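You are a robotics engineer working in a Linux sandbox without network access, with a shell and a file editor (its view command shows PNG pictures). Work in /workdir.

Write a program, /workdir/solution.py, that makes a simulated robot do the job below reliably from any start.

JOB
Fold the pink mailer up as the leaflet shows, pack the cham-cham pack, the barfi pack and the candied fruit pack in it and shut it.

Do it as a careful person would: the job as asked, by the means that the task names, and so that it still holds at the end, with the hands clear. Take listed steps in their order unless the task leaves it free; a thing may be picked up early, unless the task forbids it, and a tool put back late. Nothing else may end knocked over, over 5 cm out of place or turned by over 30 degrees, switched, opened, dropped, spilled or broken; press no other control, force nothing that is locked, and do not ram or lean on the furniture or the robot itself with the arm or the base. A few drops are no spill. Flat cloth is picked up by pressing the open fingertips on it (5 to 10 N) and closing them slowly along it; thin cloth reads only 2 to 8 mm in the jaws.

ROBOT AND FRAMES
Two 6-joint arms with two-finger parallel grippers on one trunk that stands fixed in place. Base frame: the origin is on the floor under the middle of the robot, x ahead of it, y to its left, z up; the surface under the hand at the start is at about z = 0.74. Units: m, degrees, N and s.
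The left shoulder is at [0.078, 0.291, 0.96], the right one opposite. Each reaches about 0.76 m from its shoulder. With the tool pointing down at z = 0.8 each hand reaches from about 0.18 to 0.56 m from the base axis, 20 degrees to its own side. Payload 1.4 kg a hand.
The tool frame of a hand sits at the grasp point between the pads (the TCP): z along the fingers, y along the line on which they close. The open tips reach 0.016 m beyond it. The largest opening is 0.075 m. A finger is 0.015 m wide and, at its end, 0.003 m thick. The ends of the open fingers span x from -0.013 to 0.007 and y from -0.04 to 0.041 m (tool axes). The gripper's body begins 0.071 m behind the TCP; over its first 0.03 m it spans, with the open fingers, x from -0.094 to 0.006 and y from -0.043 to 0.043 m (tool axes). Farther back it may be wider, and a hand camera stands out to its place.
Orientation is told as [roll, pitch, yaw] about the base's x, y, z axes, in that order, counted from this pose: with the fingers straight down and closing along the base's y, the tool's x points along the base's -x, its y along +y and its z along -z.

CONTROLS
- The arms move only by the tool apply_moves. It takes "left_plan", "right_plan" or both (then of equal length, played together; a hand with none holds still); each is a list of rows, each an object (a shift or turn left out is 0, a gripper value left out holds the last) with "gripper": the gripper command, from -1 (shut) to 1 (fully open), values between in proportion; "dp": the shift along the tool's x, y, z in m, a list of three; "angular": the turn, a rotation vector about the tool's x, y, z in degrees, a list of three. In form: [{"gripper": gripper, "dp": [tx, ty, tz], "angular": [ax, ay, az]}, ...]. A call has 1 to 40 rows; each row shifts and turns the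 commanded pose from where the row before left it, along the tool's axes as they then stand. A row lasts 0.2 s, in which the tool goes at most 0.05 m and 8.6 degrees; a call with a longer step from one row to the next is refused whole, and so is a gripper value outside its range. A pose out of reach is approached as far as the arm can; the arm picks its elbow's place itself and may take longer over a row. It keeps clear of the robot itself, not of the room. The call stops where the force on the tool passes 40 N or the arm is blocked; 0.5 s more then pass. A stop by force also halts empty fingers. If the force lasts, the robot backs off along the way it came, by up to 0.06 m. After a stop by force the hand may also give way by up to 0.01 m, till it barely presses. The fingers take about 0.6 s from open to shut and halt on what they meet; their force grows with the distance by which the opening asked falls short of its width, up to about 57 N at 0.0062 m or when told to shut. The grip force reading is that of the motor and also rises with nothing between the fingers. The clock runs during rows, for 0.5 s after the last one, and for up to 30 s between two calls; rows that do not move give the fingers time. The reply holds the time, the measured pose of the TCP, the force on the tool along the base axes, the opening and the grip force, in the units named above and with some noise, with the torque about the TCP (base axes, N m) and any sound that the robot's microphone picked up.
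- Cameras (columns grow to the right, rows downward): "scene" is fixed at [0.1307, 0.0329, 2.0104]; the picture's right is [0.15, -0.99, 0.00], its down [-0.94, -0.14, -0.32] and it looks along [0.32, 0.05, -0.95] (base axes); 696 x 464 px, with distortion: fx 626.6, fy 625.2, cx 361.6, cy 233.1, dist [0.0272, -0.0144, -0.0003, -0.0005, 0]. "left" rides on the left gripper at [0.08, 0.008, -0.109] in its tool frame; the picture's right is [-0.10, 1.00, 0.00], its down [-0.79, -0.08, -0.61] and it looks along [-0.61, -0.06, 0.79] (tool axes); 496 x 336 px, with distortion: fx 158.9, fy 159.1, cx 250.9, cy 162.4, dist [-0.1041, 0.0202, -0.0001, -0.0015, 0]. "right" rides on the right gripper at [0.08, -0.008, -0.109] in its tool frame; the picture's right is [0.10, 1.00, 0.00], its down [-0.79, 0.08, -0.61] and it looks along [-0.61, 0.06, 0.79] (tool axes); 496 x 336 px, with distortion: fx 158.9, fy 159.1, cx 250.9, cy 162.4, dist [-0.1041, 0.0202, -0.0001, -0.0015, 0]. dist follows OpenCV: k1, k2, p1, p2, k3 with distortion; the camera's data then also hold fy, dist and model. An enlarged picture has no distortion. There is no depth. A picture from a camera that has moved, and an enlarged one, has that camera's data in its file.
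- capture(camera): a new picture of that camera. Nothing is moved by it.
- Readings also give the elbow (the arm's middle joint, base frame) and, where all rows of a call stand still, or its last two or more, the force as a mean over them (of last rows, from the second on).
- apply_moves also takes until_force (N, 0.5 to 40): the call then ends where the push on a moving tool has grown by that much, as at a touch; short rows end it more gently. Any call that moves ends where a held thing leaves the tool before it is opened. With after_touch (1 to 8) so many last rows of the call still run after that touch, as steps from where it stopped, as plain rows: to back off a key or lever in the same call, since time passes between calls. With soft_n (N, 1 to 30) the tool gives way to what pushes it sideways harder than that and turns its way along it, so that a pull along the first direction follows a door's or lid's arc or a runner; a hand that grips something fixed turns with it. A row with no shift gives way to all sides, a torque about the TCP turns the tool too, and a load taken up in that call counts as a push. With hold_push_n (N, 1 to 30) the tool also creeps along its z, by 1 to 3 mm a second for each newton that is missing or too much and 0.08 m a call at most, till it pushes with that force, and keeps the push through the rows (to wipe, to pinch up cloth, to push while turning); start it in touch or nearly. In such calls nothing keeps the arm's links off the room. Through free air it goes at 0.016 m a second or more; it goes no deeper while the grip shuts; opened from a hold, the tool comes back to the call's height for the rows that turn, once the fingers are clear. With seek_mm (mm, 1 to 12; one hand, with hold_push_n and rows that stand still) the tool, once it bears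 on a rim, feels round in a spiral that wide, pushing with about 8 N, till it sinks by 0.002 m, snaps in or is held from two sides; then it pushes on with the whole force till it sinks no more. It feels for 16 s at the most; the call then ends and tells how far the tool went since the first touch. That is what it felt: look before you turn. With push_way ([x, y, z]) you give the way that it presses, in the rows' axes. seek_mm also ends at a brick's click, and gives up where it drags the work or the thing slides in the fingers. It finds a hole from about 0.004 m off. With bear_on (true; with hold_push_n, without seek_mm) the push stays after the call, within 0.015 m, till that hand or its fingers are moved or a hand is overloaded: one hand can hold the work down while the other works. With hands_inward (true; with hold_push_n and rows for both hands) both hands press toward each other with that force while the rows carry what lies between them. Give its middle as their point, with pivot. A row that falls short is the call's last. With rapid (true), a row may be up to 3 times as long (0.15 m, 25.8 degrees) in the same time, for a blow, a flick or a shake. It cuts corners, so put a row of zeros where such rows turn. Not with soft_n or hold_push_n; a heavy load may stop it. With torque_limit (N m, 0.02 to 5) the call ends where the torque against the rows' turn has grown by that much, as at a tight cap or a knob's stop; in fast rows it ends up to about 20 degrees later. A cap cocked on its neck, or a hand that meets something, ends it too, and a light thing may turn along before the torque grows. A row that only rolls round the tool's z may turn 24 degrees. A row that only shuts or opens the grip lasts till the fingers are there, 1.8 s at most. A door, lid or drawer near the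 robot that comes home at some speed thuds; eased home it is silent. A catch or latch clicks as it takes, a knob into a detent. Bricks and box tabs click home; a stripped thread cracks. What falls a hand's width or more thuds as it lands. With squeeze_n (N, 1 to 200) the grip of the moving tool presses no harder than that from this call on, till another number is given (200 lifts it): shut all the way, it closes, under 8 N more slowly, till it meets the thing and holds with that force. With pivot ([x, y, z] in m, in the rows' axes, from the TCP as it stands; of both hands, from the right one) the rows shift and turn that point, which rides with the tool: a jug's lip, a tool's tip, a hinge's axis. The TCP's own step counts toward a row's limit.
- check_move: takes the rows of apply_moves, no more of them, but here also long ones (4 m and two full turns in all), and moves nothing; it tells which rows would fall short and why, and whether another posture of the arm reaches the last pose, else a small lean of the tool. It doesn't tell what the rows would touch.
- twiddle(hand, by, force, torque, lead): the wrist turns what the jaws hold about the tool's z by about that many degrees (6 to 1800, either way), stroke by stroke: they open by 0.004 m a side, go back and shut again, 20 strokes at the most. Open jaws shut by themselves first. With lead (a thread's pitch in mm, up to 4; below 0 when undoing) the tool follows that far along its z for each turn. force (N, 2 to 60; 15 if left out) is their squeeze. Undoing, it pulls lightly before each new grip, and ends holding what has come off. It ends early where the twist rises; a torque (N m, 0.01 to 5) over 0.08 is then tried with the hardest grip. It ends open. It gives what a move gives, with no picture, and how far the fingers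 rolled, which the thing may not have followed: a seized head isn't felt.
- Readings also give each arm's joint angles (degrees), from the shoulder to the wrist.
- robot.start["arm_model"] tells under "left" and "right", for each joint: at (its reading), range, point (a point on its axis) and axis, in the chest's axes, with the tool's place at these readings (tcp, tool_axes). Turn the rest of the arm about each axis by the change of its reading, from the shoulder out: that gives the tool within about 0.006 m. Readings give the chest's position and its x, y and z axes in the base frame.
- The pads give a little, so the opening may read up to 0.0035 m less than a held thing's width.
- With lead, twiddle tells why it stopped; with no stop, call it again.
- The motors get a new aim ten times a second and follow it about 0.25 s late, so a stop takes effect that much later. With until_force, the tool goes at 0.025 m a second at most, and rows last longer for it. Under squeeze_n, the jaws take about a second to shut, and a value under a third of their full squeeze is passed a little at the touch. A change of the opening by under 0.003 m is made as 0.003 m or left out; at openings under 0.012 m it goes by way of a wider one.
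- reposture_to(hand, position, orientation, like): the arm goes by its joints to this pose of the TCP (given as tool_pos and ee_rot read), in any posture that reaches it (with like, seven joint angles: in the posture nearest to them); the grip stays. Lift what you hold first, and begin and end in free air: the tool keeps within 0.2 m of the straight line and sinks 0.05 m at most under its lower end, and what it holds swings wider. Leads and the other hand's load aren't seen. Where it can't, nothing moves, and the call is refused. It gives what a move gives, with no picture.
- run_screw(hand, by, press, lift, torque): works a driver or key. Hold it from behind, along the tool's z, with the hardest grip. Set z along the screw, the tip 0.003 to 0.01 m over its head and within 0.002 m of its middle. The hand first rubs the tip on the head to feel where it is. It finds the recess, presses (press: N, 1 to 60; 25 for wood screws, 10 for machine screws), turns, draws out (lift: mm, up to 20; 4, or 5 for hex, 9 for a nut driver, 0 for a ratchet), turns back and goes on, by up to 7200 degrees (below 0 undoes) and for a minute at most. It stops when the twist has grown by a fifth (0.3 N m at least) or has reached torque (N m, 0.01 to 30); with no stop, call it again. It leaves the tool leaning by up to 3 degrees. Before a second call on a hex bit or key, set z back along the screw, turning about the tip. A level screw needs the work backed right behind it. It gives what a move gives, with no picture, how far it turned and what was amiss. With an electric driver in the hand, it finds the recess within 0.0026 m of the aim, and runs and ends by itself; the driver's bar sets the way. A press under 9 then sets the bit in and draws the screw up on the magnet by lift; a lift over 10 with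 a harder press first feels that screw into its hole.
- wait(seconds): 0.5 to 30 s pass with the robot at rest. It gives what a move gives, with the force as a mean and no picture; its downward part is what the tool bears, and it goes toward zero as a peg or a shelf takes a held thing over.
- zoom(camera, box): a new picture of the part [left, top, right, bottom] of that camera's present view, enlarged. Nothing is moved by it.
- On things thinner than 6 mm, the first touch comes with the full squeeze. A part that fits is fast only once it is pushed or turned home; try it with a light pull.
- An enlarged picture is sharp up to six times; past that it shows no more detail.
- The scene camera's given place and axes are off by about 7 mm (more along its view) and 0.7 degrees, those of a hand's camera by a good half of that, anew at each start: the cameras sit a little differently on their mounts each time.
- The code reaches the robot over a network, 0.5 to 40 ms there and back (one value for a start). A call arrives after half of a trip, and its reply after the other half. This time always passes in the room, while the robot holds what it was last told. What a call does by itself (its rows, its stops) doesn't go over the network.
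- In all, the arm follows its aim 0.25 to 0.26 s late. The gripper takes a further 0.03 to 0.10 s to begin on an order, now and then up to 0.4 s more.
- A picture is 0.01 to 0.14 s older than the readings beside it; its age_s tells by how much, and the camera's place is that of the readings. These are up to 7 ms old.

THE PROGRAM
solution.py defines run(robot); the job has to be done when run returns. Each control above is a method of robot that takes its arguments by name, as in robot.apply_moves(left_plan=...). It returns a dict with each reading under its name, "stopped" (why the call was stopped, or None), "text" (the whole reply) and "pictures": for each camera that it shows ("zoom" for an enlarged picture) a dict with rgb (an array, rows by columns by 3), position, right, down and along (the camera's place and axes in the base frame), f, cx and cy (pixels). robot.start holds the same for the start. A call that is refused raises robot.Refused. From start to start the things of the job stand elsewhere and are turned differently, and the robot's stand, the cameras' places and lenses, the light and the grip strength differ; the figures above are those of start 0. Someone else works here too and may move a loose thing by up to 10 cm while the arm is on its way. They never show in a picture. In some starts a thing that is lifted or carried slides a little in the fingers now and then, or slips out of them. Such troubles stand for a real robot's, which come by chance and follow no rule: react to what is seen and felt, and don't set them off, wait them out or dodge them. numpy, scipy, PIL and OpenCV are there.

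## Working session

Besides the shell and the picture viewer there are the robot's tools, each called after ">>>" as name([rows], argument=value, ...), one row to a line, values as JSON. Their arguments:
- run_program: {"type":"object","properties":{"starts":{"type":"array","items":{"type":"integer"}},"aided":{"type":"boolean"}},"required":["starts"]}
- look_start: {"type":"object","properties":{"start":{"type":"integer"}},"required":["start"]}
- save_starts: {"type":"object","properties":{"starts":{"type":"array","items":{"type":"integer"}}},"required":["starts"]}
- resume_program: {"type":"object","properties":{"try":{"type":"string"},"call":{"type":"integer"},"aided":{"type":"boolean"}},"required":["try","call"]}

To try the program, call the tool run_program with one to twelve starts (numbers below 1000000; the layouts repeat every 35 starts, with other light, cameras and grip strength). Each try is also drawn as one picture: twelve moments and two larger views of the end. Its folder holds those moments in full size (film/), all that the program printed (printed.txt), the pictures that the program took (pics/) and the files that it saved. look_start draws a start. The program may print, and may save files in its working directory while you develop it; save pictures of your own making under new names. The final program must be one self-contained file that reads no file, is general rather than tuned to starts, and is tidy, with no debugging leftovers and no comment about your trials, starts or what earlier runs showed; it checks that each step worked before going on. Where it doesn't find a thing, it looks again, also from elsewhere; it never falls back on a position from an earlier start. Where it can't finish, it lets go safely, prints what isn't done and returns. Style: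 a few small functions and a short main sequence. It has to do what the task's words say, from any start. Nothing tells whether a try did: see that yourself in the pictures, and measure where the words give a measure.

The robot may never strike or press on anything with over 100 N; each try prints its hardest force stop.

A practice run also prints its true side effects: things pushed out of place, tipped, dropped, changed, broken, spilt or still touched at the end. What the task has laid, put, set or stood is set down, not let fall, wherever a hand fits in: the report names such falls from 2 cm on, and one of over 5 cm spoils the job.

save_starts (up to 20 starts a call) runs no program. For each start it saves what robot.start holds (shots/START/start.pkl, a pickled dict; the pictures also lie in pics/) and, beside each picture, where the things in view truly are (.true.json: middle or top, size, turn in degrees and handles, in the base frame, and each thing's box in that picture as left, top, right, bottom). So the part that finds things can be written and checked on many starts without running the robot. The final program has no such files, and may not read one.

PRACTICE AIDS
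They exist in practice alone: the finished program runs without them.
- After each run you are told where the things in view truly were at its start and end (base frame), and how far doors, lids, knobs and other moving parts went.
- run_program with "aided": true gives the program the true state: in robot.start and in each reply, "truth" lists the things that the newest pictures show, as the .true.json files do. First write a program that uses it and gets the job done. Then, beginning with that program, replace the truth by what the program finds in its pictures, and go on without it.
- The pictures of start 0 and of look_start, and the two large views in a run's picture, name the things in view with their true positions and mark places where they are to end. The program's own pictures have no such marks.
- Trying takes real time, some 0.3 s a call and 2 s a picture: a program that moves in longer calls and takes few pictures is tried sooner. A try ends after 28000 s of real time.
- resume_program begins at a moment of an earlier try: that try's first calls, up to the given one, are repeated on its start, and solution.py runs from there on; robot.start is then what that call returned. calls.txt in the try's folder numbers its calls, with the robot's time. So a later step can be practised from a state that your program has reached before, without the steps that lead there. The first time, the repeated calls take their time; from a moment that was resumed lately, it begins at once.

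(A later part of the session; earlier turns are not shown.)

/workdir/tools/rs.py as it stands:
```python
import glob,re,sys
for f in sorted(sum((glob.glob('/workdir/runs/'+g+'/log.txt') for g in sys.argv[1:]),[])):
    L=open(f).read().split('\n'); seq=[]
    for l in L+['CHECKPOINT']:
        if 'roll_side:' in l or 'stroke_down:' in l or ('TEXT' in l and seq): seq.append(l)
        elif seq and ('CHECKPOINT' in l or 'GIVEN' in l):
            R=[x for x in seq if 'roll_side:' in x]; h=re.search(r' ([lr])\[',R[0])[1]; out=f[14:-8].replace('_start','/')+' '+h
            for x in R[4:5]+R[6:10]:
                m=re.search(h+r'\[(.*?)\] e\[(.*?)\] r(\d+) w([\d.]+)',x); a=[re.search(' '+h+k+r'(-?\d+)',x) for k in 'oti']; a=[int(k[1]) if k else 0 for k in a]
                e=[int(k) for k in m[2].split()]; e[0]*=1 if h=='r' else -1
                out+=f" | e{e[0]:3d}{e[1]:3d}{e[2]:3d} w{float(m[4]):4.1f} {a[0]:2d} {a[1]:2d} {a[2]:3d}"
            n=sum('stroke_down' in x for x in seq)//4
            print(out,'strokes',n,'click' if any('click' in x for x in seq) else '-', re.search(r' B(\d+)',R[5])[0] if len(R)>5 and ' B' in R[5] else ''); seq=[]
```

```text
truly, at the end (base frame, m): pink mailer left wall top middle [0.474, 0.072, 0.799], turned to 93.4 degrees (shut 90.0, open 0.0); pink mailer right wall top middle [0.476, -0.098, 0.799], turned to 91.9 degrees (shut 90.0, open 0.0); pink mailer left outer wall middle [0.474, 0.076, 0.771], turned to 89.5 degrees (shut 90.0, open 0.0); pink mailer right outer wall middle [0.476, -0.101, 0.771], turned to 89.5 degrees (shut 90.0, open 0.0); pink mailer left lid wing middle [0.475, 0.063, 0.776], turned to 93.0 degrees (shut 90.0, open 0.0); pink mailer left inner wall middle [0.474, 0.069, 0.771], turned to 85.9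 degrees (shut 90.0, open 0.0); pink mailer right lid wing middle [0.477, -0.089, 0.776], turned to 91.7 degrees (shut 90.0, open 0.0); pink mailer right inner wall middle [0.476, -0.094, 0.771], turned to 87.4 degrees (shut 90.0, open 0.0); brass pillar sleeve middle [0.424, -0.427, 0.789], turned -90.0 degrees; pink mailer lid middle [0.475, -0.013, 0.797], turned to 91.4 degrees (shut 90.0, open 0.0); steel leg sleeve middle [0.372, -0.427, 0.773], turned -90.0 degrees; pink mailer front wall middle [0.423, -0.013, 0.77], turned to 89.1 degrees (shut 90.0, open 0.0); pink mailer back wall middle [0.526, -0.012, 0.771], turned to 91.3 degrees (shut 90.0, open 0.0); brass pillar sleeve middle [0.424, -0.482, 0.789], turned -90.0 degrees; steel leg sleeve middle [0.372, -0.482, 0.773], turned -90.0 degrees; peg board middle [0.398, -0.507, 0.754], turned -90.0 degrees
truly, parts that move: pink mailer left front ear turns from 90 (shut) to 0 (open) degrees: -0 at the start, -14.1 to 153.3 on the way, 89.4 at the end; pink mailer front wall turns from 90 (shut) to 0 (open) degrees: 0 at the start, 0 to 141.6 on the way, 89.1 at the end; pink mailer left outer wall turns from 90 (shut) to 0 (open) degrees: -0 at the start, -0 to 90.4 on the way, 89.5 at the end; pink mailer right inner wall turns from 90 (shut) to 0 (open) degrees: -0 at the start, -0 to 110.9 on the way, 87.4 at the end; pink mailer right front ear turns from 90 (shut) to 0 (open) degrees: -0 at the start, -14.1 to 152.8 on the way, 89.4 at the end; pink mailer right wall top turns from 90 (shut) to 0 (open) degrees: -0 at the start, -0 to 93.5 on the way, 91.9 at the end; pink mailer right outer wall turns from 90 (shut) to 0 (open) degrees: -0 at the start, -0 to 90.4 on the way, 89.5 at the end; pink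 mailer left inner wall turns from 90 (shut) to 0 (open) degrees: -0 at the start, -0 to 111 on the way, 85.9 at the end

start 24: the program ran to its end; ended at 732 s after 324 calls; force stops 0; side effects: none; picture: runs/076_start24/film.png
truly, at the start (base frame, m): pink mailer middle [0.416, 0.073, 0.741], turned -63.0 degrees; cham-cham pack middle [0.354, -0.204, 0.752], turned -174.0 degrees; pink mailer inside top [0.42, 0.074, 0.743], turned -63.0 degrees; barfi pack middle [0.386, 0.373, 0.75], turned -148.0 degrees; candied fruit pack middle [0.519, -0.2, 0.75], turned -63.0 degrees; pink mailer left outer wall middle [0.362, 0.177, 0.741], turned to -0.0 degrees (shut 90.0, open 0.0); pink mailer left wall top middle [0.348, 0.206, 0.741], turned to -0.0 degrees (shut 90.0, open 0.0); pink mailer left front ear middle [0.297, 0.132, 0.741], turned to -0.0 degrees (shut 90.0, open 0.0); pink mailer right front ear middle [0.396, -0.059, 0.741], turned to -0.0 degrees (shut 90.0, open 0.0); pink mailer left inner wall middle [0.333, 0.234, 0.741], turned to -0.0 degrees (shut 90.0, open 0.0); pink mailer left back ear middle [0.437, 0.204, 0.741], turned to 0.0 degrees (shut 90.0, open 0.0); pink mailer front wall middle [0.345, 0.036, 0.741], turned to 0.0 degrees (shut 90.0, open 0.0); pink mailer back wall middle [0.488, 0.11, 0.741], turned to -0.0 degrees (shut 90.0, open 0.0); pink mailer right outer wall middle [0.471, -0.032, 0.741], turned to -0.0 degrees (shut 90.0, open 0.0); pink mailer right wall top middle [0.485, -0.061, 0.741], turned to -0.0 degrees (shut 90.0, open 0.0); pink mailer left lid wing middle [0.513, 0.233, 0.741], turned to 0.0 degrees (shut 90.0, open 0.0)
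truly, at the end (base frame, m): pink mailer middle [0.453, -0.011, 0.741], turned -90.0 degrees; brass pillar sleeve middle [0.374, -0.327, 0.789], turned -90.0 degrees; pink mailer left wall top middle [0.453, 0.074, 0.799], turned to 93.2 degrees (shut 90.0, open 0.0); pink mailer right wall top middle [0.453, -0.096, 0.799], turned to 90.9 degrees (shut 90.0, open 0.0); steel leg sleeve middle [0.322, -0.327, 0.773], turned -90.0 degrees; pink mailer left outer wall middle [0.453, 0.077, 0.771], turned to 89.5 degrees (shut 90.0, open 0.0); pink mailer left lid wing middle [0.454, 0.066, 0.776], turned to 90.3 degrees (shut 90.0, open 0.0); pink mailer left inner wall middle [0.453, 0.07, 0.771], turned to 86.1 degrees (shut 90.0, open 0.0); pink mailer right outer wall middle [0.453, -0.1, 0.771], turned to 89.5 degrees (shut 90.0, open 0.0); brass pillar sleeve middle [0.374, -0.382, 0.789], turned -90.0 degrees; pink mailer right lid wing middle [0.454, -0.087, 0.776], turned to 92.7 degrees (shut 90.0, open 0.0); pink mailer right inner wall middle [0.453, -0.093, 0.771], turned to 88.4 degrees (shut 90.0, open 0.0); steel leg sleeve middle [0.322, -0.382, 0.773], turned -90.0 degrees; pink mailer lid middle [0.453, -0.011, 0.797], turned to 91.4 degrees (shut 90.0, open 0.0); brass pillar sleeve middle [0.374, -0.437, 0.789], turned -90.0 degrees; pink mailer front wall middle [0.401, -0.011, 0.77], turned to 89.1 degrees (shut 90.0, open 0.0)
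truly, parts that move: pink mailer left outer wall turns from 90 (shut) to 0 (open) degrees: -0 at the start, -0.1 to 90.3 on the way, 89.5 at the end; pink mailer left wall top turns from 90 (shut) to 0 (open) degrees: -0 at the start, -0 to 93.4 on the way, 93.2 at the end; pink mailer left front ear turns from 90 (shut) to 0 (open) degrees: -0 at the start, -17 to 152.8 on the way, 89.4 at the end; pink mailer right front ear turns from 90 (shut) to 0 (open) degrees: -0 at the start, -17 to 156.5 on the way, 89.4 at the end; pink mailer left inner wall turns from 90 (shut) to 0 (open) degrees: -0 at the start, -0 to 111.6 on the way, 86.1 at the end; pink mailer left back ear turns from 90 (shut) to 0 (open) degrees: 0 at the start, 0 to 165 on the way, 89.5 at the end; pink mailer front wall turns from 90 (shut) to 0 (open) degrees: 0 at the start, 0 to 142.5 on the way, 89.1 at the end; pink mailer back wall turns from 90 (shut) to 0 (open) degrees: -0 at the start, -0 to 91.3 on the way, 91.3 at the end

start 25: the program ran to its end; ended at 754 s after 344 calls; force stops 0; side effects: none; picture: runs/076_start25/film.png
truly, at the start (base frame, m): pink mailer middle [0.411, 0.009, 0.741], turned -35.0 degrees; cham-cham pack middle [0.383, -0.252, 0.752], turned 140.0 degrees; pink mailer inside top [0.413, 0.012, 0.743], turned -35.0 degrees; barfi pack middle [0.393, 0.29, 0.75], turned 166.0 degrees; candied fruit pack middle [0.633, -0.203, 0.75], turned 176.0 degrees; brass pillar sleeve middle [0.374, -0.377, 0.789], turned -90.0 degrees; steel leg sleeve middle [0.322, -0.377, 0.773], turned -90.0 degrees; pink mailer right front ear middle [0.454, -0.117, 0.741], turned to -0.0 degrees (shut 90.0, open 0.0); brass pillar sleeve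 middle [0.374, -0.432, 0.789], turned -90.0 degrees; pink mailer left wall top middle [0.288, 0.095, 0.741], turned to -0.0 degrees (shut 90.0, open 0.0); pink mailer left inner wall middle [0.262, 0.113, 0.741], turned to -0.0 degrees (shut 90.0, open 0.0); pink mailer front wall middle [0.365, -0.057, 0.741], turned to 0.0 degrees (shut 90.0, open 0.0); pink mailer left outer wall middle [0.315, 0.076, 0.741], turned to -0.0 degrees (shut 90.0, open 0.0); steel leg sleeve middle [0.322, -0.432, 0.773], turned -90.0 degrees; pink mailer left front ear middle [0.278, 0.006, 0.741], turned to -0.0 degrees (shut 90.0, open 0.0); pink mailer left back ear middle [0.368, 0.135, 0.741], turned to 0.0 degrees (shut 90.0, open 0.0)
truly, at the end (base frame, m): pink mailer left wall top middle [0.458, 0.072, 0.799], turned to 93.3 degrees (shut 90.0, open 0.0); pink mailer right wall top middle [0.458, -0.098, 0.799], turned to 92.3 degrees (shut 90.0, open 0.0); brass pillar sleeve middle [0.374, -0.377, 0.789], turned -90.0 degrees; pink mailer left outer wall middle [0.458, 0.076, 0.771], turned to 89.5 degrees (shut 90.0, open 0.0); pink mailer right outer wall middle [0.458, -0.101, 0.771], turned to 89.5 degrees (shut 90.0, open 0.0); pink mailer left lid wing middle [0.459, 0.063, 0.776], turned to 92.4 degrees (shut 90.0, open 0.0); pink mailer left inner wall middle [0.458, 0.069, 0.771], turned to 86.0 degrees (shut 90.0, open 0.0); pink mailer right lid wing middle [0.459, -0.089, 0.776], turned to 93.0 degrees (shut 90.0, open 0.0); pink mailer right inner wall middle [0.458, -0.094, 0.771], turned to 87.0 degrees (shut 90.0, open 0.0); steel leg sleeve middle [0.322, -0.377, 0.773], turned -90.0 degrees; brass pillar sleeve middle [0.374, -0.432, 0.789], turned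 -90.0 degrees; pink mailer lid middle [0.458, -0.013, 0.797], turned to 91.4 degrees (shut 90.0, open 0.0); pink mailer front wall middle [0.406, -0.013, 0.77], turned to 89.1 degrees (shut 90.0, open 0.0); steel leg sleeve middle [0.322, -0.432, 0.773], turned -90.0 degrees; brass pillar sleeve middle [0.374, -0.487, 0.789], turned -90.0 degrees; peg board middle [0.348, -0.457, 0.754], turned -90.0 degrees
truly, parts that move: pink mailer right front ear turns from 90 (shut) to 0 (open) degrees: -0 at the start, -21.3 to 155.2 on the way, 89.4 at the end; pink mailer left wall top turns from 90 (shut) to 0 (open) degrees: -0 at the start, -0 to 93.5 on the way, 93.3 at the end; pink mailer left inner wall turns from 90 (shut) to 0 (open) degrees: -0 at the start, -0 to 111.2 on the way, 86 at the end; pink mailer front wall turns from 90 (shut) to 0 (open) degrees: 0 at the start, 0 to 144.1 on the way, 89.1 at the end; pink mailer left outer wall turns from 90 (shut) to 0 (open) degrees: -0 at the start, -0 to 90.4 on the way, 89.5 at the end; pink mailer left front ear turns from 90 (shut) to 0 (open) degrees: -0 at the start, -21.3 to 154.6 on the way, 89.4 at the end; pink mailer left back ear turns from 90 (shut) to 0 (open) degrees: 0 at the start, 0 to 160.8 on the way, 89.5 at the end; pink mailer left lid wing turns from 90 (shut) to 0 (open) degrees: 0 at the start, -0.1 to 167 on the way, 92.4 at the end

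start 26: the program ran to its end; ended at 740 s after 329 calls; force stops 0; side effects: none; picture: runs/076_start26/film.png
truly, at the start (base frame, m): pink mailer middle [0.427, 0.051, 0.741], turned -114.0 degrees; cham-cham pack middle [0.306, -0.306, 0.752], turned -13.0 degrees; pink mailer inside top [0.431, 0.049, 0.743], turned -114.0 degrees; barfi pack middle [0.304, 0.294, 0.75], turned 7.0 degrees; candied fruit pack middle [0.445, -0.208, 0.75], turned -97.0 degrees; pink mailer right inner wall middle [0.352, -0.115, 0.741], turned to -0.0 degrees (shut 90.0, open 0.0); pink mailer right wall top middle [0.365, -0.086, 0.741], turned to -0.0 degrees (shut 90.0, open 0.0); pink mailer front wall middle [0.354, 0.084, 0.741], turned to 0.0 degrees (shut 90.0, open 0.0); pink mailer right outer wall middle [0.379, -0.056, 0.741], turned to -0.0 degrees (shut 90.0, open 0.0); pink mailer left front ear middle [0.399, 0.181, 0.741], turned to -0.0 degrees (shut 90.0, open 0.0); pink mailer right front ear middle [0.311, -0.015, 0.741], turned to -0.0 degrees (shut 90.0, open 0.0); brass pillar sleeve middle [0.374, -0.377, 0.789], turned -90.0 degrees; steel leg sleeve middle [0.322, -0.377, 0.773], turned -90.0 degrees; pink mailer right back ear middle [0.455, -0.08, 0.741], turned to 0.0 degrees (shut 90.0, open 0.0); pink mailer left outer wall middle [0.475, 0.158, 0.741], turned to -0.0 degrees (shut 90.0, open 0.0); pink mailer left wall top middle [0.489, 0.187, 0.741], turned to -0.0 degrees (shut 90.0, open 0.0)
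truly, at the end (base frame, m): pink mailer middle [0.449, -0.011, 0.741], turned -90.0 degrees; pink mailer left wall top middle [0.448, 0.075, 0.799], turned to 93.5 degrees (shut 90.0, open 0.0); pink mailer right wall top middle [0.449, -0.096, 0.799], turned to 91.6 degrees (shut 90.0, open 0.0); pink mailer left outer wall middle [0.448, 0.078, 0.771], turned to 89.5 degrees (shut 90.0, open 0.0); pink mailer right outer wall middle [0.449, -0.099, 0.771], turned to 89.5 degrees (shut 90.0, open 0.0); pink mailer left lid wing middle [0.449, 0.066, 0.776], turned to 90.5 degrees (shut 90.0, open 0.0); pink mailer left inner wall middle [0.448, 0.071, 0.771], turned to 85.8 degrees (shut 90.0, open 0.0); pink mailer right lid wing middle [0.45, -0.087, 0.776], turned to 92.5 degrees (shut 90.0, open 0.0); pink mailer right inner wall middle [0.449, -0.092, 0.771], turned to 87.7 degrees (shut 90.0, open 0.0); brass pillar sleeve middle [0.374, -0.377, 0.789], turned -90.0 degrees; steel leg sleeve middle [0.322, -0.377, 0.773], turned -90.0 degrees; pink mailer lid middle [0.449, -0.011, 0.797], turned to 91.4 degrees (shut 90.0, open 0.0); brass pillar sleeve middle [0.374, -0.432, 0.789], turned -90.0 degrees; pink mailer front wall middle [0.397, -0.011, 0.77], turned to 89.2 degrees (shut 90.0, open 0.0); pink mailer tuck flap middle [0.4, -0.011, 0.769], turned to 88.2 degrees (shut 90.0, open 0.0); steel leg sleeve middle [0.322, -0.432, 0.773], turned -90.0 degrees
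truly, parts that move: pink mailer right inner wall turns from 90 (shut) to 0 (open) degrees: -0 at the start, -0 to 110.5 on the way, 87.7 at the end; pink mailer right wall top turns from 90 (shut) to 0 (open) degrees: -0 at the start, -0 to 93.2 on the way, 91.6 at the end; pink mailer front wall turns from 90 (shut) to 0 (open) degrees: 0 at the start, 0 to 139.9 on the way, 89.2 at the end; pink mailer right outer wall turns from 90 (shut) to 0 (open) degrees: -0 at the start, -0 to 90.5 on the way, 89.5 at the end; pink mailer left front ear turns from 90 (shut) to 0 (open) degrees: -0 at the start, -10.6 to 154.2 on the way, 89.4 at the end; pink mailer right front ear turns from 90 (shut) to 0 (open) degrees: -0 at the start, -10.6 to 154.6 on the way, 89.4 at the end; pink mailer right back ear turns from 90 (shut) to 0 (open) degrees: 0 at the start, 0 to 161.2 on the way, 89.5 at the end; pink mailer left outer wall turns from 90 (shut) to 0 (open) degrees: -0 at the start, -0 to 90.4 on the way, 89.5 at the end

start 30: the program ran to its end; ended at 738 s after 325 calls; force stops 0; side effects: none; picture: runs/076_start30/film.png
truly, at the start (base frame, m): pink mailer middle [0.394, 0.064, 0.741], turned -109.0 degrees; cham-cham pack middle [0.582, -0.192, 0.752], turned 62.0 degrees; pink mailer inside top [0.398, 0.062, 0.743], turned -109.0 degrees; barfi pack middle [0.462, 0.34, 0.75], turned 22.0 degrees; candied fruit pack middle [0.446, -0.171, 0.75], turned 67.0 degrees; pink mailer front wall middle [0.318, 0.09, 0.741], turned to 0.0 degrees (shut 90.0, open 0.0); pink mailer left front ear middle [0.354, 0.191, 0.741], turned to -0.0 degrees (shut 90.0, open 0.0); pink mailer right inner wall middle [0.335, -0.108,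 0.741], turned to -0.0 degrees (shut 90.0, open 0.0); pink mailer right wall top middle [0.345, -0.078, 0.741], turned to -0.0 degrees (shut 90.0, open 0.0); pink mailer right outer wall middle [0.356, -0.048, 0.741], turned to -0.0 degrees (shut 90.0, open 0.0); pink mailer left outer wall middle [0.432, 0.175, 0.741], turned to -0.0 degrees (shut 90.0, open 0.0); pink mailer right front ear middle [0.284, -0.012, 0.741], turned to -0.0 degrees (shut 90.0, open 0.0); pink mailer left wall top middle [0.443, 0.205, 0.741], turned to -0.0 degrees (shut 90.0, open 0.0); pink mailer right back ear middle [0.434, -0.064, 0.741], turned to 0.0 degrees (shut 90.0, open 0.0); pink mailer left inner wall middle [0.453, 0.235, 0.741], turned to -0.0 degrees (shut 90.0, open 0.0); pink mailer back wall middle [0.47, 0.037, 0.741], turned to -0.0 degrees (shut 90.0, open 0.0)
truly, at the end (base frame, m): pink mailer left wall top middle [0.46, 0.072, 0.799], turned to 93.2 degrees (shut 90.0, open 0.0); pink mailer right wall top middle [0.461, -0.099, 0.799], turned to 92.3 degrees (shut 90.0, open 0.0); brass pillar sleeve middle [0.424, -0.377, 0.789], turned -90.0 degrees; pink mailer left outer wall middle [0.46, 0.075, 0.771], turned to 89.5 degrees (shut 90.0, open 0.0); pink mailer right outer wall middle [0.461, -0.102, 0.771], turned to 89.5 degrees (shut 90.0, open 0.0); pink mailer left lid wing middle [0.461, 0.063, 0.776], turned to 91.0 degrees (shut 90.0, open 0.0); pink mailer right lid wing middle [0.462, -0.09, 0.776], turned to 93.1 degrees (shut 90.0, open 0.0); pink mailer left inner wall middle [0.46, 0.068, 0.771], turned to 86.1 degrees (shut 90.0, open 0.0); pink mailer right inner wall middle [0.461, -0.095, 0.771], turned to 87.0 degrees (shut 90.0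, open 0.0); steel leg sleeve middle [0.372, -0.377, 0.773], turned -90.0 degrees; brass pillar sleeve middle [0.424, -0.432, 0.789], turned -90.0 degrees; pink mailer lid middle [0.461, -0.014, 0.797], turned to 91.4 degrees (shut 90.0, open 0.0); steel leg sleeve middle [0.372, -0.432, 0.773], turned -90.0 degrees; pink mailer front wall middle [0.409, -0.014, 0.77], turned to 89.1 degrees (shut 90.0, open 0.0); pink mailer tuck flap middle [0.412, -0.014, 0.769], turned to 88.2 degrees (shut 90.0, open 0.0); pink mailer back wall middle [0.512, -0.014, 0.771], turned to 91.3 degrees (shut 90.0, open 0.0)
truly, parts that move: pink mailer front wall turns from 90 (shut) to 0 (open) degrees: 0 at the start, 0 to 141.3 on the way, 89.1 at the end; pink mailer left front ear turns from 90 (shut) to 0 (open) degrees: -0 at the start, -13.6 to 151.6 on the way, 89.4 at the end; pink mailer right inner wall turns from 90 (shut) to 0 (open) degrees: -0 at the start, -0 to 110.5 on the way, 87 at the end; pink mailer right wall top turns from 90 (shut) to 0 (open) degrees: -0 at the start, -0 to 93.9 on the way, 92.3 at the end; pink mailer right outer wall turns from 90 (shut) to 0 (open) degrees: -0 at the start, -0.1 to 90.5 on the way, 89.5 at the end; pink mailer left outer wall turns from 90 (shut) to 0 (open) degrees: -0 at the start, -0 to 90.3 on the way, 89.5 at the end; pink mailer right front ear turns from 90 (shut) to 0 (open) degrees: -0 at the start, -13.6 to 154.5 on the way, 89.4 at the end; pink mailer left wall top turns from 90 (shut) to 0 (open) degrees: -0 at the start, -0 to 93.4 on the way, 93.2 at the end

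start 33: the program ran to its end; ended at 732 s after 317 calls; force stops 0; side effects: none; picture: runs/076_start33/film.png
truly, at the start (base frame, m): pink mailer middle [0.346, 0.085, 0.741], turned -101.0 degrees; cham-cham pack middle [0.343, -0.217, 0.752], turned -90.0 degrees; pink mailer inside top [0.35, 0.084, 0.743], turned -101.0 degrees; barfi pack middle [0.448, 0.362, 0.75], turned 27.0 degrees; candied fruit pack middle [0.637, -0.118, 0.75], turned 2.0 degrees; press spindle middle [0.298, -0.492, 0.786], turned 90.0 degrees; brass pillar sleeve middle [0.324, -0.437, 0.789], turned -90.0 degrees; brass pillar sleeve middle [0.324, -0.382, 0.789], turned -90.0 degrees; steel leg sleeve middle [0.272, -0.437, 0.773], turned -90.0 degrees; steel leg sleeve middle [0.272, -0.382, 0.773], turned -90.0 degrees; brass pillar sleeve middle [0.324, -0.327, 0.789], turned -90.0 degrees; steel leg sleeve middle [0.272, -0.327, 0.773], turned -90.0 degrees; peg board middle [0.298, -0.407, 0.754], turned -90.0 degrees; pink mailer left front ear middle [0.288, 0.206, 0.741], turned to -0.0 degrees (shut 90.0, open 0.0); pink mailer front wall middle [0.267, 0.1, 0.741], turned to 0.0 degrees (shut 90.0, open 0.0); pink mailer left outer wall middle [0.368, 0.201, 0.741], turned to -0.0 degrees (shut 90.0, open 0.0)
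truly, at the end (base frame, m): pink mailer left wall top middle [0.461, 0.081, 0.799], turned to 93.0 degrees (shut 90.0, open 0.0); pink mailer right wall top middle [0.464, -0.089, 0.799], turned to 91.3 degrees (shut 90.0, open 0.0); brass pillar sleeve middle [0.324, -0.327, 0.789], turned -90.0 degrees; pink mailer left outer wall middle [0.46, 0.084, 0.771], turned to 89.5 degrees (shut 90.0, open 0.0); pink mailer left lid wing middle [0.462, 0.072, 0.776], turned to 91.5 degrees (shut 90.0, open 0.0); pink mailer left inner wall middle [0.461, 0.077, 0.771], turned to 86.3 degrees (shut 90.0, open 0.0); pink mailer right outer wall middle [0.464, -0.093, 0.771], turned to 89.5 degrees (shut 90.0, open 0.0); pink mailer right lid wing middle [0.465, -0.081, 0.776], turned to 91.8 degrees (shut 90.0, open 0.0); pink mailer right inner wall middle [0.464, -0.086, 0.771], turned to 88.0 degrees (shut 90.0, open 0.0); brass pillar sleeve middle [0.324, -0.382, 0.789], turned -90.0 degrees; steel leg sleeve middle [0.272, -0.327, 0.773], turned -90.0 degrees; pink mailer lid middle [0.463, -0.004, 0.797], turned to 91.4 degrees (shut 90.0, open 0.0); pink mailer front wall middle [0.41, -0.005, 0.77], turned to 89.1 degrees (shut 90.0, open 0.0); brass pillar sleeve middle [0.324, -0.437, 0.789], turned -90.0 degrees; pink mailer back wall middle [0.513, -0.003, 0.771], turned to 91.3 degrees (shut 90.0, open 0.0); green cradle middle [0.489, -0.427, 0.746], turned -90.0 degrees
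truly, parts that move: pink mailer left front ear turns from 90 (shut) to 0 (open) degrees: -0 at the start, -18.1 to 153.9 on the way, 89.4 at the end; pink mailer front wall turns from 90 (shut) to 0 (open) degrees: 0 at the start, 0 to 142.9 on the way, 89.1 at the end; pink mailer left outer wall turns from 90 (shut) to 0 (open) degrees: -0 at the start, -0 to 90.4 on the way, 89.5 at the end; pink mailer left wall top turns from 90 (shut) to 0 (open) degrees: -0 at the start, -0 to 97.7 on the way, 93 at the end; pink mailer left inner wall turns from 90 (shut) to 0 (open) degrees: -0 at the start, -0 to 111.3 on the way, 86.3 at the end; pink mailer left back ear turns from 90 (shut) to 0 (open) degrees: 0 at the start, 0 to 166.6 on the way, 89.4 at the end; pink mailer right inner wall turns from 90 (shut) to 0 (open) degrees: -0 at the start, -0 to 111.5 on the way, 88 at the end; pink mailer right back ear turns from 90 (shut) to 0 (open) degrees: 0 at the start, 0 to 159.9 on the way, 89.5 at the end

start 20: the program ran to its end; ended at 534 s after 250 calls; force stops 0; side effects: none; picture: runs/076_start20/film.png
truly, at the start (base frame, m): pink mailer middle [0.378, -0.052, 0.741], turned -81.0 degrees; cham-cham pack middle [0.566, -0.274, 0.752], turned -46.0 degrees; pink mailer inside top [0.382, -0.051, 0.743], turned -81.0 degrees; barfi pack middle [0.313, 0.268, 0.75], turned -152.0 degrees; candied fruit pack middle [0.433, -0.327, 0.75], turned -6.0 degrees; pink mailer left wall top middle [0.355, 0.096, 0.741], turned to -0.0 degrees (shut 90.0, open 0.0); pink mailer left outer wall middle [0.36, 0.064, 0.741], turned to -0.0 degrees (shut 90.0, open 0.0); pink mailer left inner wall middle [0.35, 0.127, 0.741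], turned to -0.0 degrees (shut 90.0, open 0.0); pink mailer left front ear middle [0.283, 0.042, 0.741], turned to -0.0 degrees (shut 90.0, open 0.0); steel leg sleeve middle [0.322, -0.482, 0.773], turned -90.0 degrees; pink mailer left back ear middle [0.439, 0.067, 0.741], turned to 0.0 degrees (shut 90.0, open 0.0); steel leg sleeve middle [0.322, -0.537, 0.773], turned -90.0 degrees; steel leg sleeve middle [0.322, -0.427, 0.773], turned -90.0 degrees; press spindle middle [0.348, -0.592, 0.786], turned 90.0 degrees; brass pillar sleeve middle [0.374, -0.482, 0.789], turned -90.0 degrees; brass pillar sleeve middle [0.374, -0.537, 0.789], turned -90.0 degrees
truly, at the end (base frame, m): pink mailer middle [0.406, -0.003, 0.741], turned -89.0 degrees; cham-cham pack middle [0.566, -0.274, 0.752], turned -46.0 degrees; pink mailer inside top [0.41, -0.003, 0.743], turned -89.0 degrees; barfi pack middle [0.313, 0.268, 0.75], turned -152.0 degrees; candied fruit pack middle [0.433, -0.327, 0.75], turned -6.0 degrees; pink mailer left inner wall middle [0.404, 0.132, 0.82], turned to 0.6 degrees (shut 90.0, open 0.0); pink mailer right lid wing middle [0.463, -0.1, 0.85], turned to 0.4 degrees (shut 90.0, open 0.0); pink mailer left lid wing middle [0.461, 0.096, 0.85], turned to 0.7 degrees (shut 90.0, open 0.0); pink mailer left wall top middle [0.404, 0.124, 0.79], turned to 23.9 degrees (shut 90.0, open 0.0); pink mailer right wall top middle [0.406, -0.088, 0.8], turned to 88.7 degrees (shut 90.0, open 0.0); pink mailer tuck flap middle [0.466, -0.002, 0.924], turned to -0.0 degrees (shut 90.0, open 0.0); pink mailer right outer wall middle [0.406, -0.091, 0.771], turned to 89.5 degrees (shut 90.0, open 0.0); pink mailer right inner wall middle [0.406, -0.084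, 0.771], turned to 90.6 degrees (shut 90.0, open 0.0); pink mailer left outer wall middle [0.404, 0.104, 0.764], turned to 50.3 degrees (shut 90.0, open 0.0); pink mailer left front ear middle [0.375, 0.082, 0.77], turned to 89.7 degrees (shut 90.0, open 0.0); pink mailer left back ear middle [0.435, 0.082, 0.77], turned to 90.1 degrees (shut 90.0, open 0.0)
truly, parts that move: pink mailer left wall top turns from 90 (shut) to 0 (open) degrees: -0 at the start, -0 to 51 on the way, 23.9 at the end; pink mailer left outer wall turns from 90 (shut) to 0 (open) degrees: -0 at the start, -0.2 to 90.4 on the way, 50.3 at the end; pink mailer left inner wall turns from 90 (shut) to 0 (open) degrees: -0 at the start, -5.3 to 6.8 on the way, 0.6 at the end; pink mailer left front ear turns from 90 (shut) to 0 (open) degrees: -0 at the start, -17.7 to 154.9 on the way, 89.7 at the end; pink mailer left back ear turns from 90 (shut) to 0 (open) degrees: 0 at the start, 0 to 163.4 on the way, 90.1 at the end; pink mailer right front ear turns from 90 (shut) to 0 (open) degrees: -0 at the start, -17.7 to 154.7 on the way, 89.4 at the end; pink mailer right inner wall turns from 90 (shut) to 0 (open) degrees: -0 at the start, -0 to 111.4 on the way, 90.6 at the end; pink mailer right wall top turns from 90 (shut) to 0 (open) degrees: -0 at the start, -0 to 93.3 on the way, 88.7 at the end
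given up: a side does not stay rolled
```

```bash
cd /workdir; F='s/rfe[0-9]+ rbe[0-9]+ rw1 ro[0-9]+ rt[0-9]+ ri[0-9]+//; s/ cham.*//'; python3 tools/rs.py '076_*' | cut -c1-190; echo; tail -14 runs/076_start55/log.txt | sed -E "$F" | cut -c1-250; echo; sed -n '/CHECKPOINT fold_left_side/,$p' runs/076_start20/log.txt | sed -E "$F" | cut -c1-200 | head -36
```

```text
076/20 r | e -2  1  2 w 0.0 87  7   6 | e -2 -3 -3 w63.8 87 90  12 | e  0  1  1 w24.9 89 93  69 | e -3  0 -2 w24.9 89 86  76 | e -1 -1  1 w 8.4 90 69 111 strokes 1 click  B87
076/20 l | e -4  1  2 w 0.0 88  7   6 | e 10-11-10 w63.6 62 20   1 | e 23 -8 16 w38.1 52 47  -2 | e 12 -4 22 w25.3 70 22   0 | e -3  5 24 w 5.1 90  8  -4 strokes 0 -  B87
076/22 r | e -4 -2  1 w 0.0 82 14   6 | e -6 -3  1 w64.4 91 66  34 | e-11  4  8 w23.5 89 55 106 | e -7  3  2 w23.2 89 54 108 | e -1  3  1 w 8.1 90 55 124 strokes 7 -  B63
076/23 r | e -4  0  1 w 0.0 87  7   6 | e -3 -3 -1 w63.9 84 88  15 | e -3  0  3 w24.0 89 91  72 | e -6  0  0 w24.0 89 91  72 | e -2  0  0 w 8.4 90 69 111 strokes 1 click  B87
076/23 l | e -3  0  1 w 0.0 88  7   6 | e -1 -3 -2 w64.2 84 92  12 | e -3 -2  3 w24.9 89 97  64 | e -5 -1 -1 w24.9 89 97  64 | e  0  0 -1 w 8.4 90 69 111 strokes 2 click  B88
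076/24 r | e -4  0  1 w 0.0 87  7   6 | e -4 -1  0 w63.7 85 86  15 | e  0  0  2 w24.6 89 87  78 | e -3  1 -1 w24.0 89 86  78 | e -1 -1 -1 w 8.6 90 69 111 strokes 2 click  B86
076/24 l | e -3  0  1 w 0.0 88  7   6 | e -2 -2 -1 w63.7 81 92  13 | e  0  0  2 w24.3 89 77  89 | e -2  1  1 w24.3 89 76  87 | e  1  1  1 w 8.4 90 68 112 strokes 1 click  B87
076/25 r | e -3  0  2 w 0.0 86  7   6 | e -4 -2 -2 w64.4 87 88  12 | e -5  1  4 w24.6 89 97  64 | e -7  1 -1 w24.6 89 97  63 | e -3 -1  0 w 8.6 90 70 110 strokes 1 click  B87
076/25 l | e -2  0  1 w 0.0 87  7   6 | e -1 -2 -3 w64.0 86 92  12 | e -3  2  2 w24.2 89 78  87 | e -2  1 -1 w23.8 89 78  87 | e  1  1 -1 w 8.6 90 69 111 strokes 1 click  B87
076/26 r | e -3  2  2 w 0.0 86  7   6 | e  0 -1 -1 w64.0 87 87  13 | e -1  2  2 w24.8 89 87  78 | e -6  3  0 w24.8 89 84  76 | e -1  1  1 w 8.5 90 70 110 strokes 1 click  B87
076/26 l | e -3  0  1 w 0.0 88  7   6 | e -3 -2 -2 w64.5 87 90  12 | e -4  1  1 w24.8 89 77  87 | e -4  2  2 w24.8 88 77  85 | e -1  3  2 w 8.3 90 69 111 strokes 1 click  B87
076/30 r | e -3 -2  2 w 0.0 87  7   6 | e -4 -4 -1 w64.3 87 88  12 | e -2  0  2 w23.9 89 91  73 | e -5  0 -1 w23.9 89 90  72 | e  0 -1  0 w 8.4 90 70 110 strokes 1 click  B87
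076/30 l | e -3  1  1 w 0.0 89  7   6 | e -1 -3 -1 w64.0 80 91  15 | e -1 -2  1 w21.8 90 83  82 | e -3 -1 -3 w25.2 89 85  79 | e  1  0 -2 w 8.4 90 68 112 strokes 2 click  B88
076/33 r | e -3 -1  2 w 0.0 86  7   6 | e -1 -4 -1 w63.7 85 89  12 | e -2  0  3 w24.8 89 92  71 | e -6  0 -1 w24.8 89 92  69 | e  0  0  0 w 8.3 90 68 112 strokes 2 click  B86
076/33 l | e -3 -2  0 w 0.0 88  7   6 | e -3 -3 -1 w65.3 88 88  12 | e -4 -2  3 w24.8 89 98  63 | e -7 -1  0 w24.8 89 98  63 | e -1 -1  1 w 8.3 90 69 111 strokes 1 click  B87
076/39 r | e -2  0  2 w 0.0 86  7   6 | e -2 -2 -2 w63.5 87 89  12 | e -2  1  3 w24.6 89 92  71 | e -5  1 -2 w24.3 89 92  70 | e  0  0 -1 w 8.4 90 69 111 strokes 1 click  B87
076/39 l | e -4  1  3 w 0.0 87  7   6 | e -1 -2 -1 w64.5 86 92  11 | e -5  0  4 w24.0 89 98  63 | e -7  1  0 w23.2 89 93  69 | e -1  1  1 w 8.4 90 69 111 strokes 1 click  B87
076/52 r | e -4 -1  1 w 0.0 88  7   6 | e -3 -4 -2 w64.1 85 90  12 | e -2 -2  1 w24.5 89 94  68 | e -5 -1 -3 w24.5 89 94  68 | e  0 -3 -3 w 8.4 90 70 111 strokes 2 click  B87
076/52 l | e -3  0  0 w 0.0 88  7   6 | e -1 -3 -3 w64.3 84 93  12 | e -1  0  2 w25.2 89 98  63 | e -4  0 -2 w25.0 89 97  64 | e  1  0 -1 w 8.4 90 69 111 strokes 1 click  B87
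076/53 r | e -2  1  2 w 0.0 85  7   6 | e -3 -2  0 w64.0 86 90  12 | e -4  0  3 w24.0 89 92  71 | e -7  1  0 w24.0 89 91  71 | e -2  1  0 w 8.4 90 69 111 strokes 1 click  B88
076/53 l | e -2  0  2 w 0.0 88  7   6 | e -1 -3 -3 w63.7 86 94  12 | e -3 -1  4 w24.3 89 92  70 | e -4 -1  0 w24.3 89 92  70 | e  1 -1  1 w 8.4 90 69 111 strokes 1 click  B88
076/55 r | e -3  0  1 w 0.0 86  7   6 | e -3 -2 -2 w63.8 87 88  12 | e -3  0  2 w24.4 89 93  70 | e -6  1 -1 w24.4 89 92  69 | e  0  1 -1 w 8.6 90 69 111 strokes 1 click  B87
076/55 l | e -2 -1  0 w 0.0 88  7   6 | e -2 -4 -3 w64.2 86 92  12 | e -2 -3  2 w25.3 89 97  64 | e -5 -2 -1 w25.1 89 96  65 | e  2 -1  0 w 8.6 90 69 111 strokes 1 click  B88

  TEXT 196 right hand out of reach, approached as far as the arm can: row 1 (row 1: the arm would meet the other arm; short by 0.03 m and 1.0 degrees)
  TEXT 197 right hand out of reach, approached as far as the arm can: row 1 (row 1: the arm would meet the other arm; short by 0.04 m and 1.0 degrees)
#197 t441 lock_side:1562 r[84 -24 58] e[0 0 0] r0 w29.7 | [403 -2 y-89] F89 B88 rfe89 rbe90 ro90 rt92 ri87 lfe89 lbe89 lw1 lo90 lt81 li98
GIVEN UP 197 right hand out of reach, approached as far as the arm can: row 1 (row 1: the arm would meet the other arm; short by 0.04 m and 1.0 deg | run:1911 > fold_left_side:1608 > lock_side:1562 > back_off:318 > _move:1822 > move:258 > play:297
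  TEXT 198 left hand out of reach, approached as far as the arm can: row 1 (row 1: the arm would meet the other arm; short by 0.003 m and 1.0 degrees)
  TEXT 199 left hand out of reach, approached as far as the arm can: row 1 (row 1: the arm would meet the other arm; short by 0.004 m and 1.0 degrees)
  TEXT 200 left hand out of reach, approached as far as the arm can: row 1 (row 1: the arm would meet the other arm; short by 0.004 m and 1.0 degrees)
#200 t444 release:951 l[-84 -50 68] e[-1 -1 -1] r0 w42.2 | [403 -2 y-89] F89 B88 rfe89 rbe90 ro90 rt92 ri87 lfe89 lbe89 lw1 lo90 lt81 li98
  TEXT 201 left hand out of reach, approached as far as the arm can: row 1 (row 1: the arm would meet the other arm; short by 0.004 m and 1.0 degrees)
#202 t446 release:952 l[-82 -72 144] e[2 -1 0] r0 w42.2 | [403 -2 y-89] F89 B89 rfe89 rbe90 ro90 rt92 ri87 lfe89 lbe89 lw1 lo90 lt81 li98
#203 t447 release:951 r[84 -24 58] e[0 0 0] r0 w49.5 | [403 -2 y-89] F89 B89 rfe89 rbe90 ro90 rt92 ri87 lfe89 lbe89 lw1 lo90 lt81 li98
  TEXT 204 right hand out of reach, approached as far as the arm can: row 8 (row 8: the arm would meet the other arm; short by 0.008 m and 0.0 degrees)
#204 t449 release:952 r[84 -51 132] e[0 0 -7] r1 w49.5 | [403 -2 y-89] F89 B89 rfe89 rbe90 ro90 rt92 ri87 lfe89 lbe89 lw1 lo90 lt81 li98
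real 547.42 cpu 18.79

CHECKPOINT fold_left_side call 192 t 430.8 cpu19
#193 t436 fold_left_side:1605 r[86 -36 72] e[0 -1 1] r0 w36.1 | [399 2 y-89] F88 B87 rfe89 rbe89 ro90 rt93 ri86 lfe89 lbe89 lw1 lo1
#194 t437 fold_left_side:1606 r[86 11 16] e[1 -2 -2] r0 w36.1 | [399 2 y-89] F88 B87 rfe89 rbe89 ro90 rt93 ri86 lfe89 lbe89 lw1 lo1
#195 t439 fold_left_side:1607 r[88 12 18] e[-1 0 0] r0 w8.6 | [399 5 y-88] F88 B87 rfe90 rbe90 ro90 rt93 ri88 lfe89 lbe89 lw1 lo1
TRY roll_side -1 [413 -84 y-179]
#196 t441 roll_side:1517 l[-213 -8 90] e[-3 0 2] r1 w0.0 | [399 5 y-88] F88 B87 rfe90 rbe90 ro90 rt93 ri88 lfe89 lbe89 lw1 lo1
#197 t443 roll_side:1518 r[88 13 18] e[0 -1 0] r1 w8.6 l[-229 -6 38] e[-3 0 0] r0 w0.0 | [397 2 y-88] t7 F88 B87 rfe89 rbe89 ro90 rt93 ri88 lfe89 lbe89 lw1
#198 t444 roll_side:1519 l[-202 -6 11] e[-3 1 -1] r1 w0.0 | [398 1 y-88] t7 F88 B87 rfe89 rbe89 ro90 rt93 ri88 lfe89 lbe89 lw1
#199 t445 roll_side:1520 r[85 10 16] e[2 -4 -2] r1 w8.6 l[-196 -7 22] e[7 -1 5] r2 w0.0 | [397 -0 y-88] F88 B87 rfe90 rbe90 ro90 rt93 ri87 lfe89 lbe89 lw1 lo13 lt8 li7
#200 t449 roll_side:1521 l[-87 -5 106] e[4 1 2] r1 w0.0 | [397 -0 y-88] F88 B87 rfe90 rbe90 ro90 rt93 ri87 lfe89 lbe89 lw1 lo88 lt7 li6
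#201 t452 roll_side:1522 l[-78 -10 85] e[6 -4 0] r2 w53.9 | [397 -0 y-88] F88 B87 rfe90 rbe90 ro90 rt93 ri87 lfe90 lbe90 lw1 lo76 lt23 li2
#202 t453 roll_side:1524 l[-84 -17 45] e[-10 -11 -10] r4 w63.6 | [397 -0 y-88] F88 B87 rfe90 rbe90 ro90 rt93 ri87 lfe90 lbe90 lw1 lo62 lt20 li1
#203 t456 roll_side:1529 l[-109 -15 32] e[-23 -8 16] r7 w38.1 | [397 -1 y-89] F88 B87 rfe90 rbe90 ro90 rt93 ri87 lfe81 lbe90 lw1 lo52 lt47 li-2
  STOP 204 stopped in row 2 (left hand): the held thing left the tool; the commanded pose is now the measured one
#204 t458 roll_side:1531 l[-100 -17 45] e[-12 -4 22] r4 w25.3 | [401 -1 y-90] F88 B87 rfe90 rbe90 ro90 rt92 ri88 lfe86 lbe90 lw1 lo70 lt22
#205 t460 roll_side:1532 l[-89 -15 46] e[3 5 24] r2 w5.1 | [405 -6 y-92] F85 B87 rfe90 rbe90 ro90 rt92 ri88 lfe90 lbe90 lw1 lo90 lt8 li-4
FAILED roll_side Failed the side is not rolled over its ears
#206 t461 release:951 l[-87 -15 47] e[1 0 1] r1 w25.1 | [405 -5 y-92] F86 B87 rfe90 rbe90 ro90 rt92 ri88 lfe90 lbe90 lw1 lo81 lt17 li-1
#207 t463 release:952 l[-86 -30 141] e[2 4 2] r1 w25.1 | [403 -4 y-91] F87 B87 rfe90 rbe90 ro90 rt92 ri88 lfe90 lbe90 lw1 lo81 lt23 li1
#208 t464 lock_side:1559 r[85 12 18] e[1 0 0] r0 w8.6 | [400 1 y-89] F87 B87 rfe90 rbe90 ro90 rt92 ri88 lfe90 lbe90 lw1 lo81 lt23 li1
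#209 t466 look:899 l[-215 -29 185] e[1 1 -5] r1 w0.0 | [400 2 y-89] F87 B87 rfe90 rbe90 ro90 rt92 ri88 lfe90 lbe90 lw1 lo81 lt23 li1
LOOK #210 agreed 0.92 [401 4 y-88] moved [-2.5  0.   0.6] err [-1.9  0.9  1.2] lo51/81 lt16/23 cpu0.2 
TRY roll_side -1 [413 -84 y-179]
#211 t469 roll_side:1517 l[-217 -12 89] e[-1 1 1] r1 w0.0 | [400 2 y-89] F87 B87 rfe90 rbe90 ro90 rt92 ri88 lfe90 lbe90 lw1 lo81 lt23 li1
#212 t470 roll_side:1518 r[89 13 18] e[-1 0 1] r0 w8.6 l[-227 -6 40] e[0 0 2] r0 w0.0 | [397 4 y-88] t7 F87 B87 rfe89 rbe89 ro90 rt92 ri88 lfe90 lbe90 lw1 lo48 lt23 li1
#213 t472 roll_side:1519 l[-200 -7 13] e[-1 -1 1] r0 w0.0 | [397 4 y-88] t7 F88 B87 rfe89 rbe89 ro90 rt92 ri88 lfe90 lbe90 lw1 lo48 lt23 li1
#214 t473 roll_side:1520 r[86 10 17] e[-1 -3 -1] r1 w8.6 l[-192 -7 25] e[10 -1 8] r3 w0.0 | [397 3 y-88] t1 F88 B87 rfe90 rbe90 ro90 rt92 ri88 lfe90 lbe90 lw1 lo48 lt23 li1
#215 t476 roll_side:1521 l[-84 -5 110] e[5 2 5] r2 w0.0 | [397 3 y-88] t1 F88 B87 rfe90 rbe90 ro90 rt92 ri88 lfe90 lbe90 lw1 lo81 lt27 li2
#216 t479 roll_side:1522 l[-77 -9 86] e[6 -3 1] r1 w53.9 | [397 3 y-88] t1 F88 B87 rfe90 rbe90 ro90 rt92 ri88 lfe90 lbe90 lw1 lo75 lt26 li2
#217 t481 roll_side:1524 l[-86 -16 48] e[-12 -9 -7] r3 w63.8 | [397 3 y-88] F88 B87 rfe90 rbe90 ro90 rt92 ri88 lfe90 lbe90 lw1 lo60 lt23 li1
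#218 t484 roll_side:1529 l[-110 -16 32] e[-23 -8 16] r6 w38.3 | [398 1 y-88] F88 B87 rfe90 rbe90 ro90 rt92 ri89 lfe81 lbe90 lw1 lo51 lt48 li-2
  STOP 219 stopped in row 2 (left hand): the held thing left the tool; the commanded pose is now the measured one
#219 t486 roll_side:1531 l[-101 -16 44] e[-12 -3 22] r4 w25.5 | [401 1 y-90] F88 B87 rfe90 rbe90 ro90 rt91 ri90 lfe85 lbe90 lw1 lo69 lt23 li-1
#220 t487 roll_side:1532 l[-90 -15 46] e[3 4 24] r2 w5.1 | [405 -3 y-91] F85 B87 rfe90 rbe90 ro90 rt91 ri90 lfe90 lbe90 lw1 lo90 lt8 li-5
FAILED roll_side Failed the side is not rolled over its ears
#221 t488 release:951 l[-89 -14 47] e[0 0 1] r0 w25.1 | [404 -2 y-91] F86 B87 rfe90 rbe90 ro90 rt91 ri90 lfe90 lbe90 lw1 lo80 lt18 li-1
```

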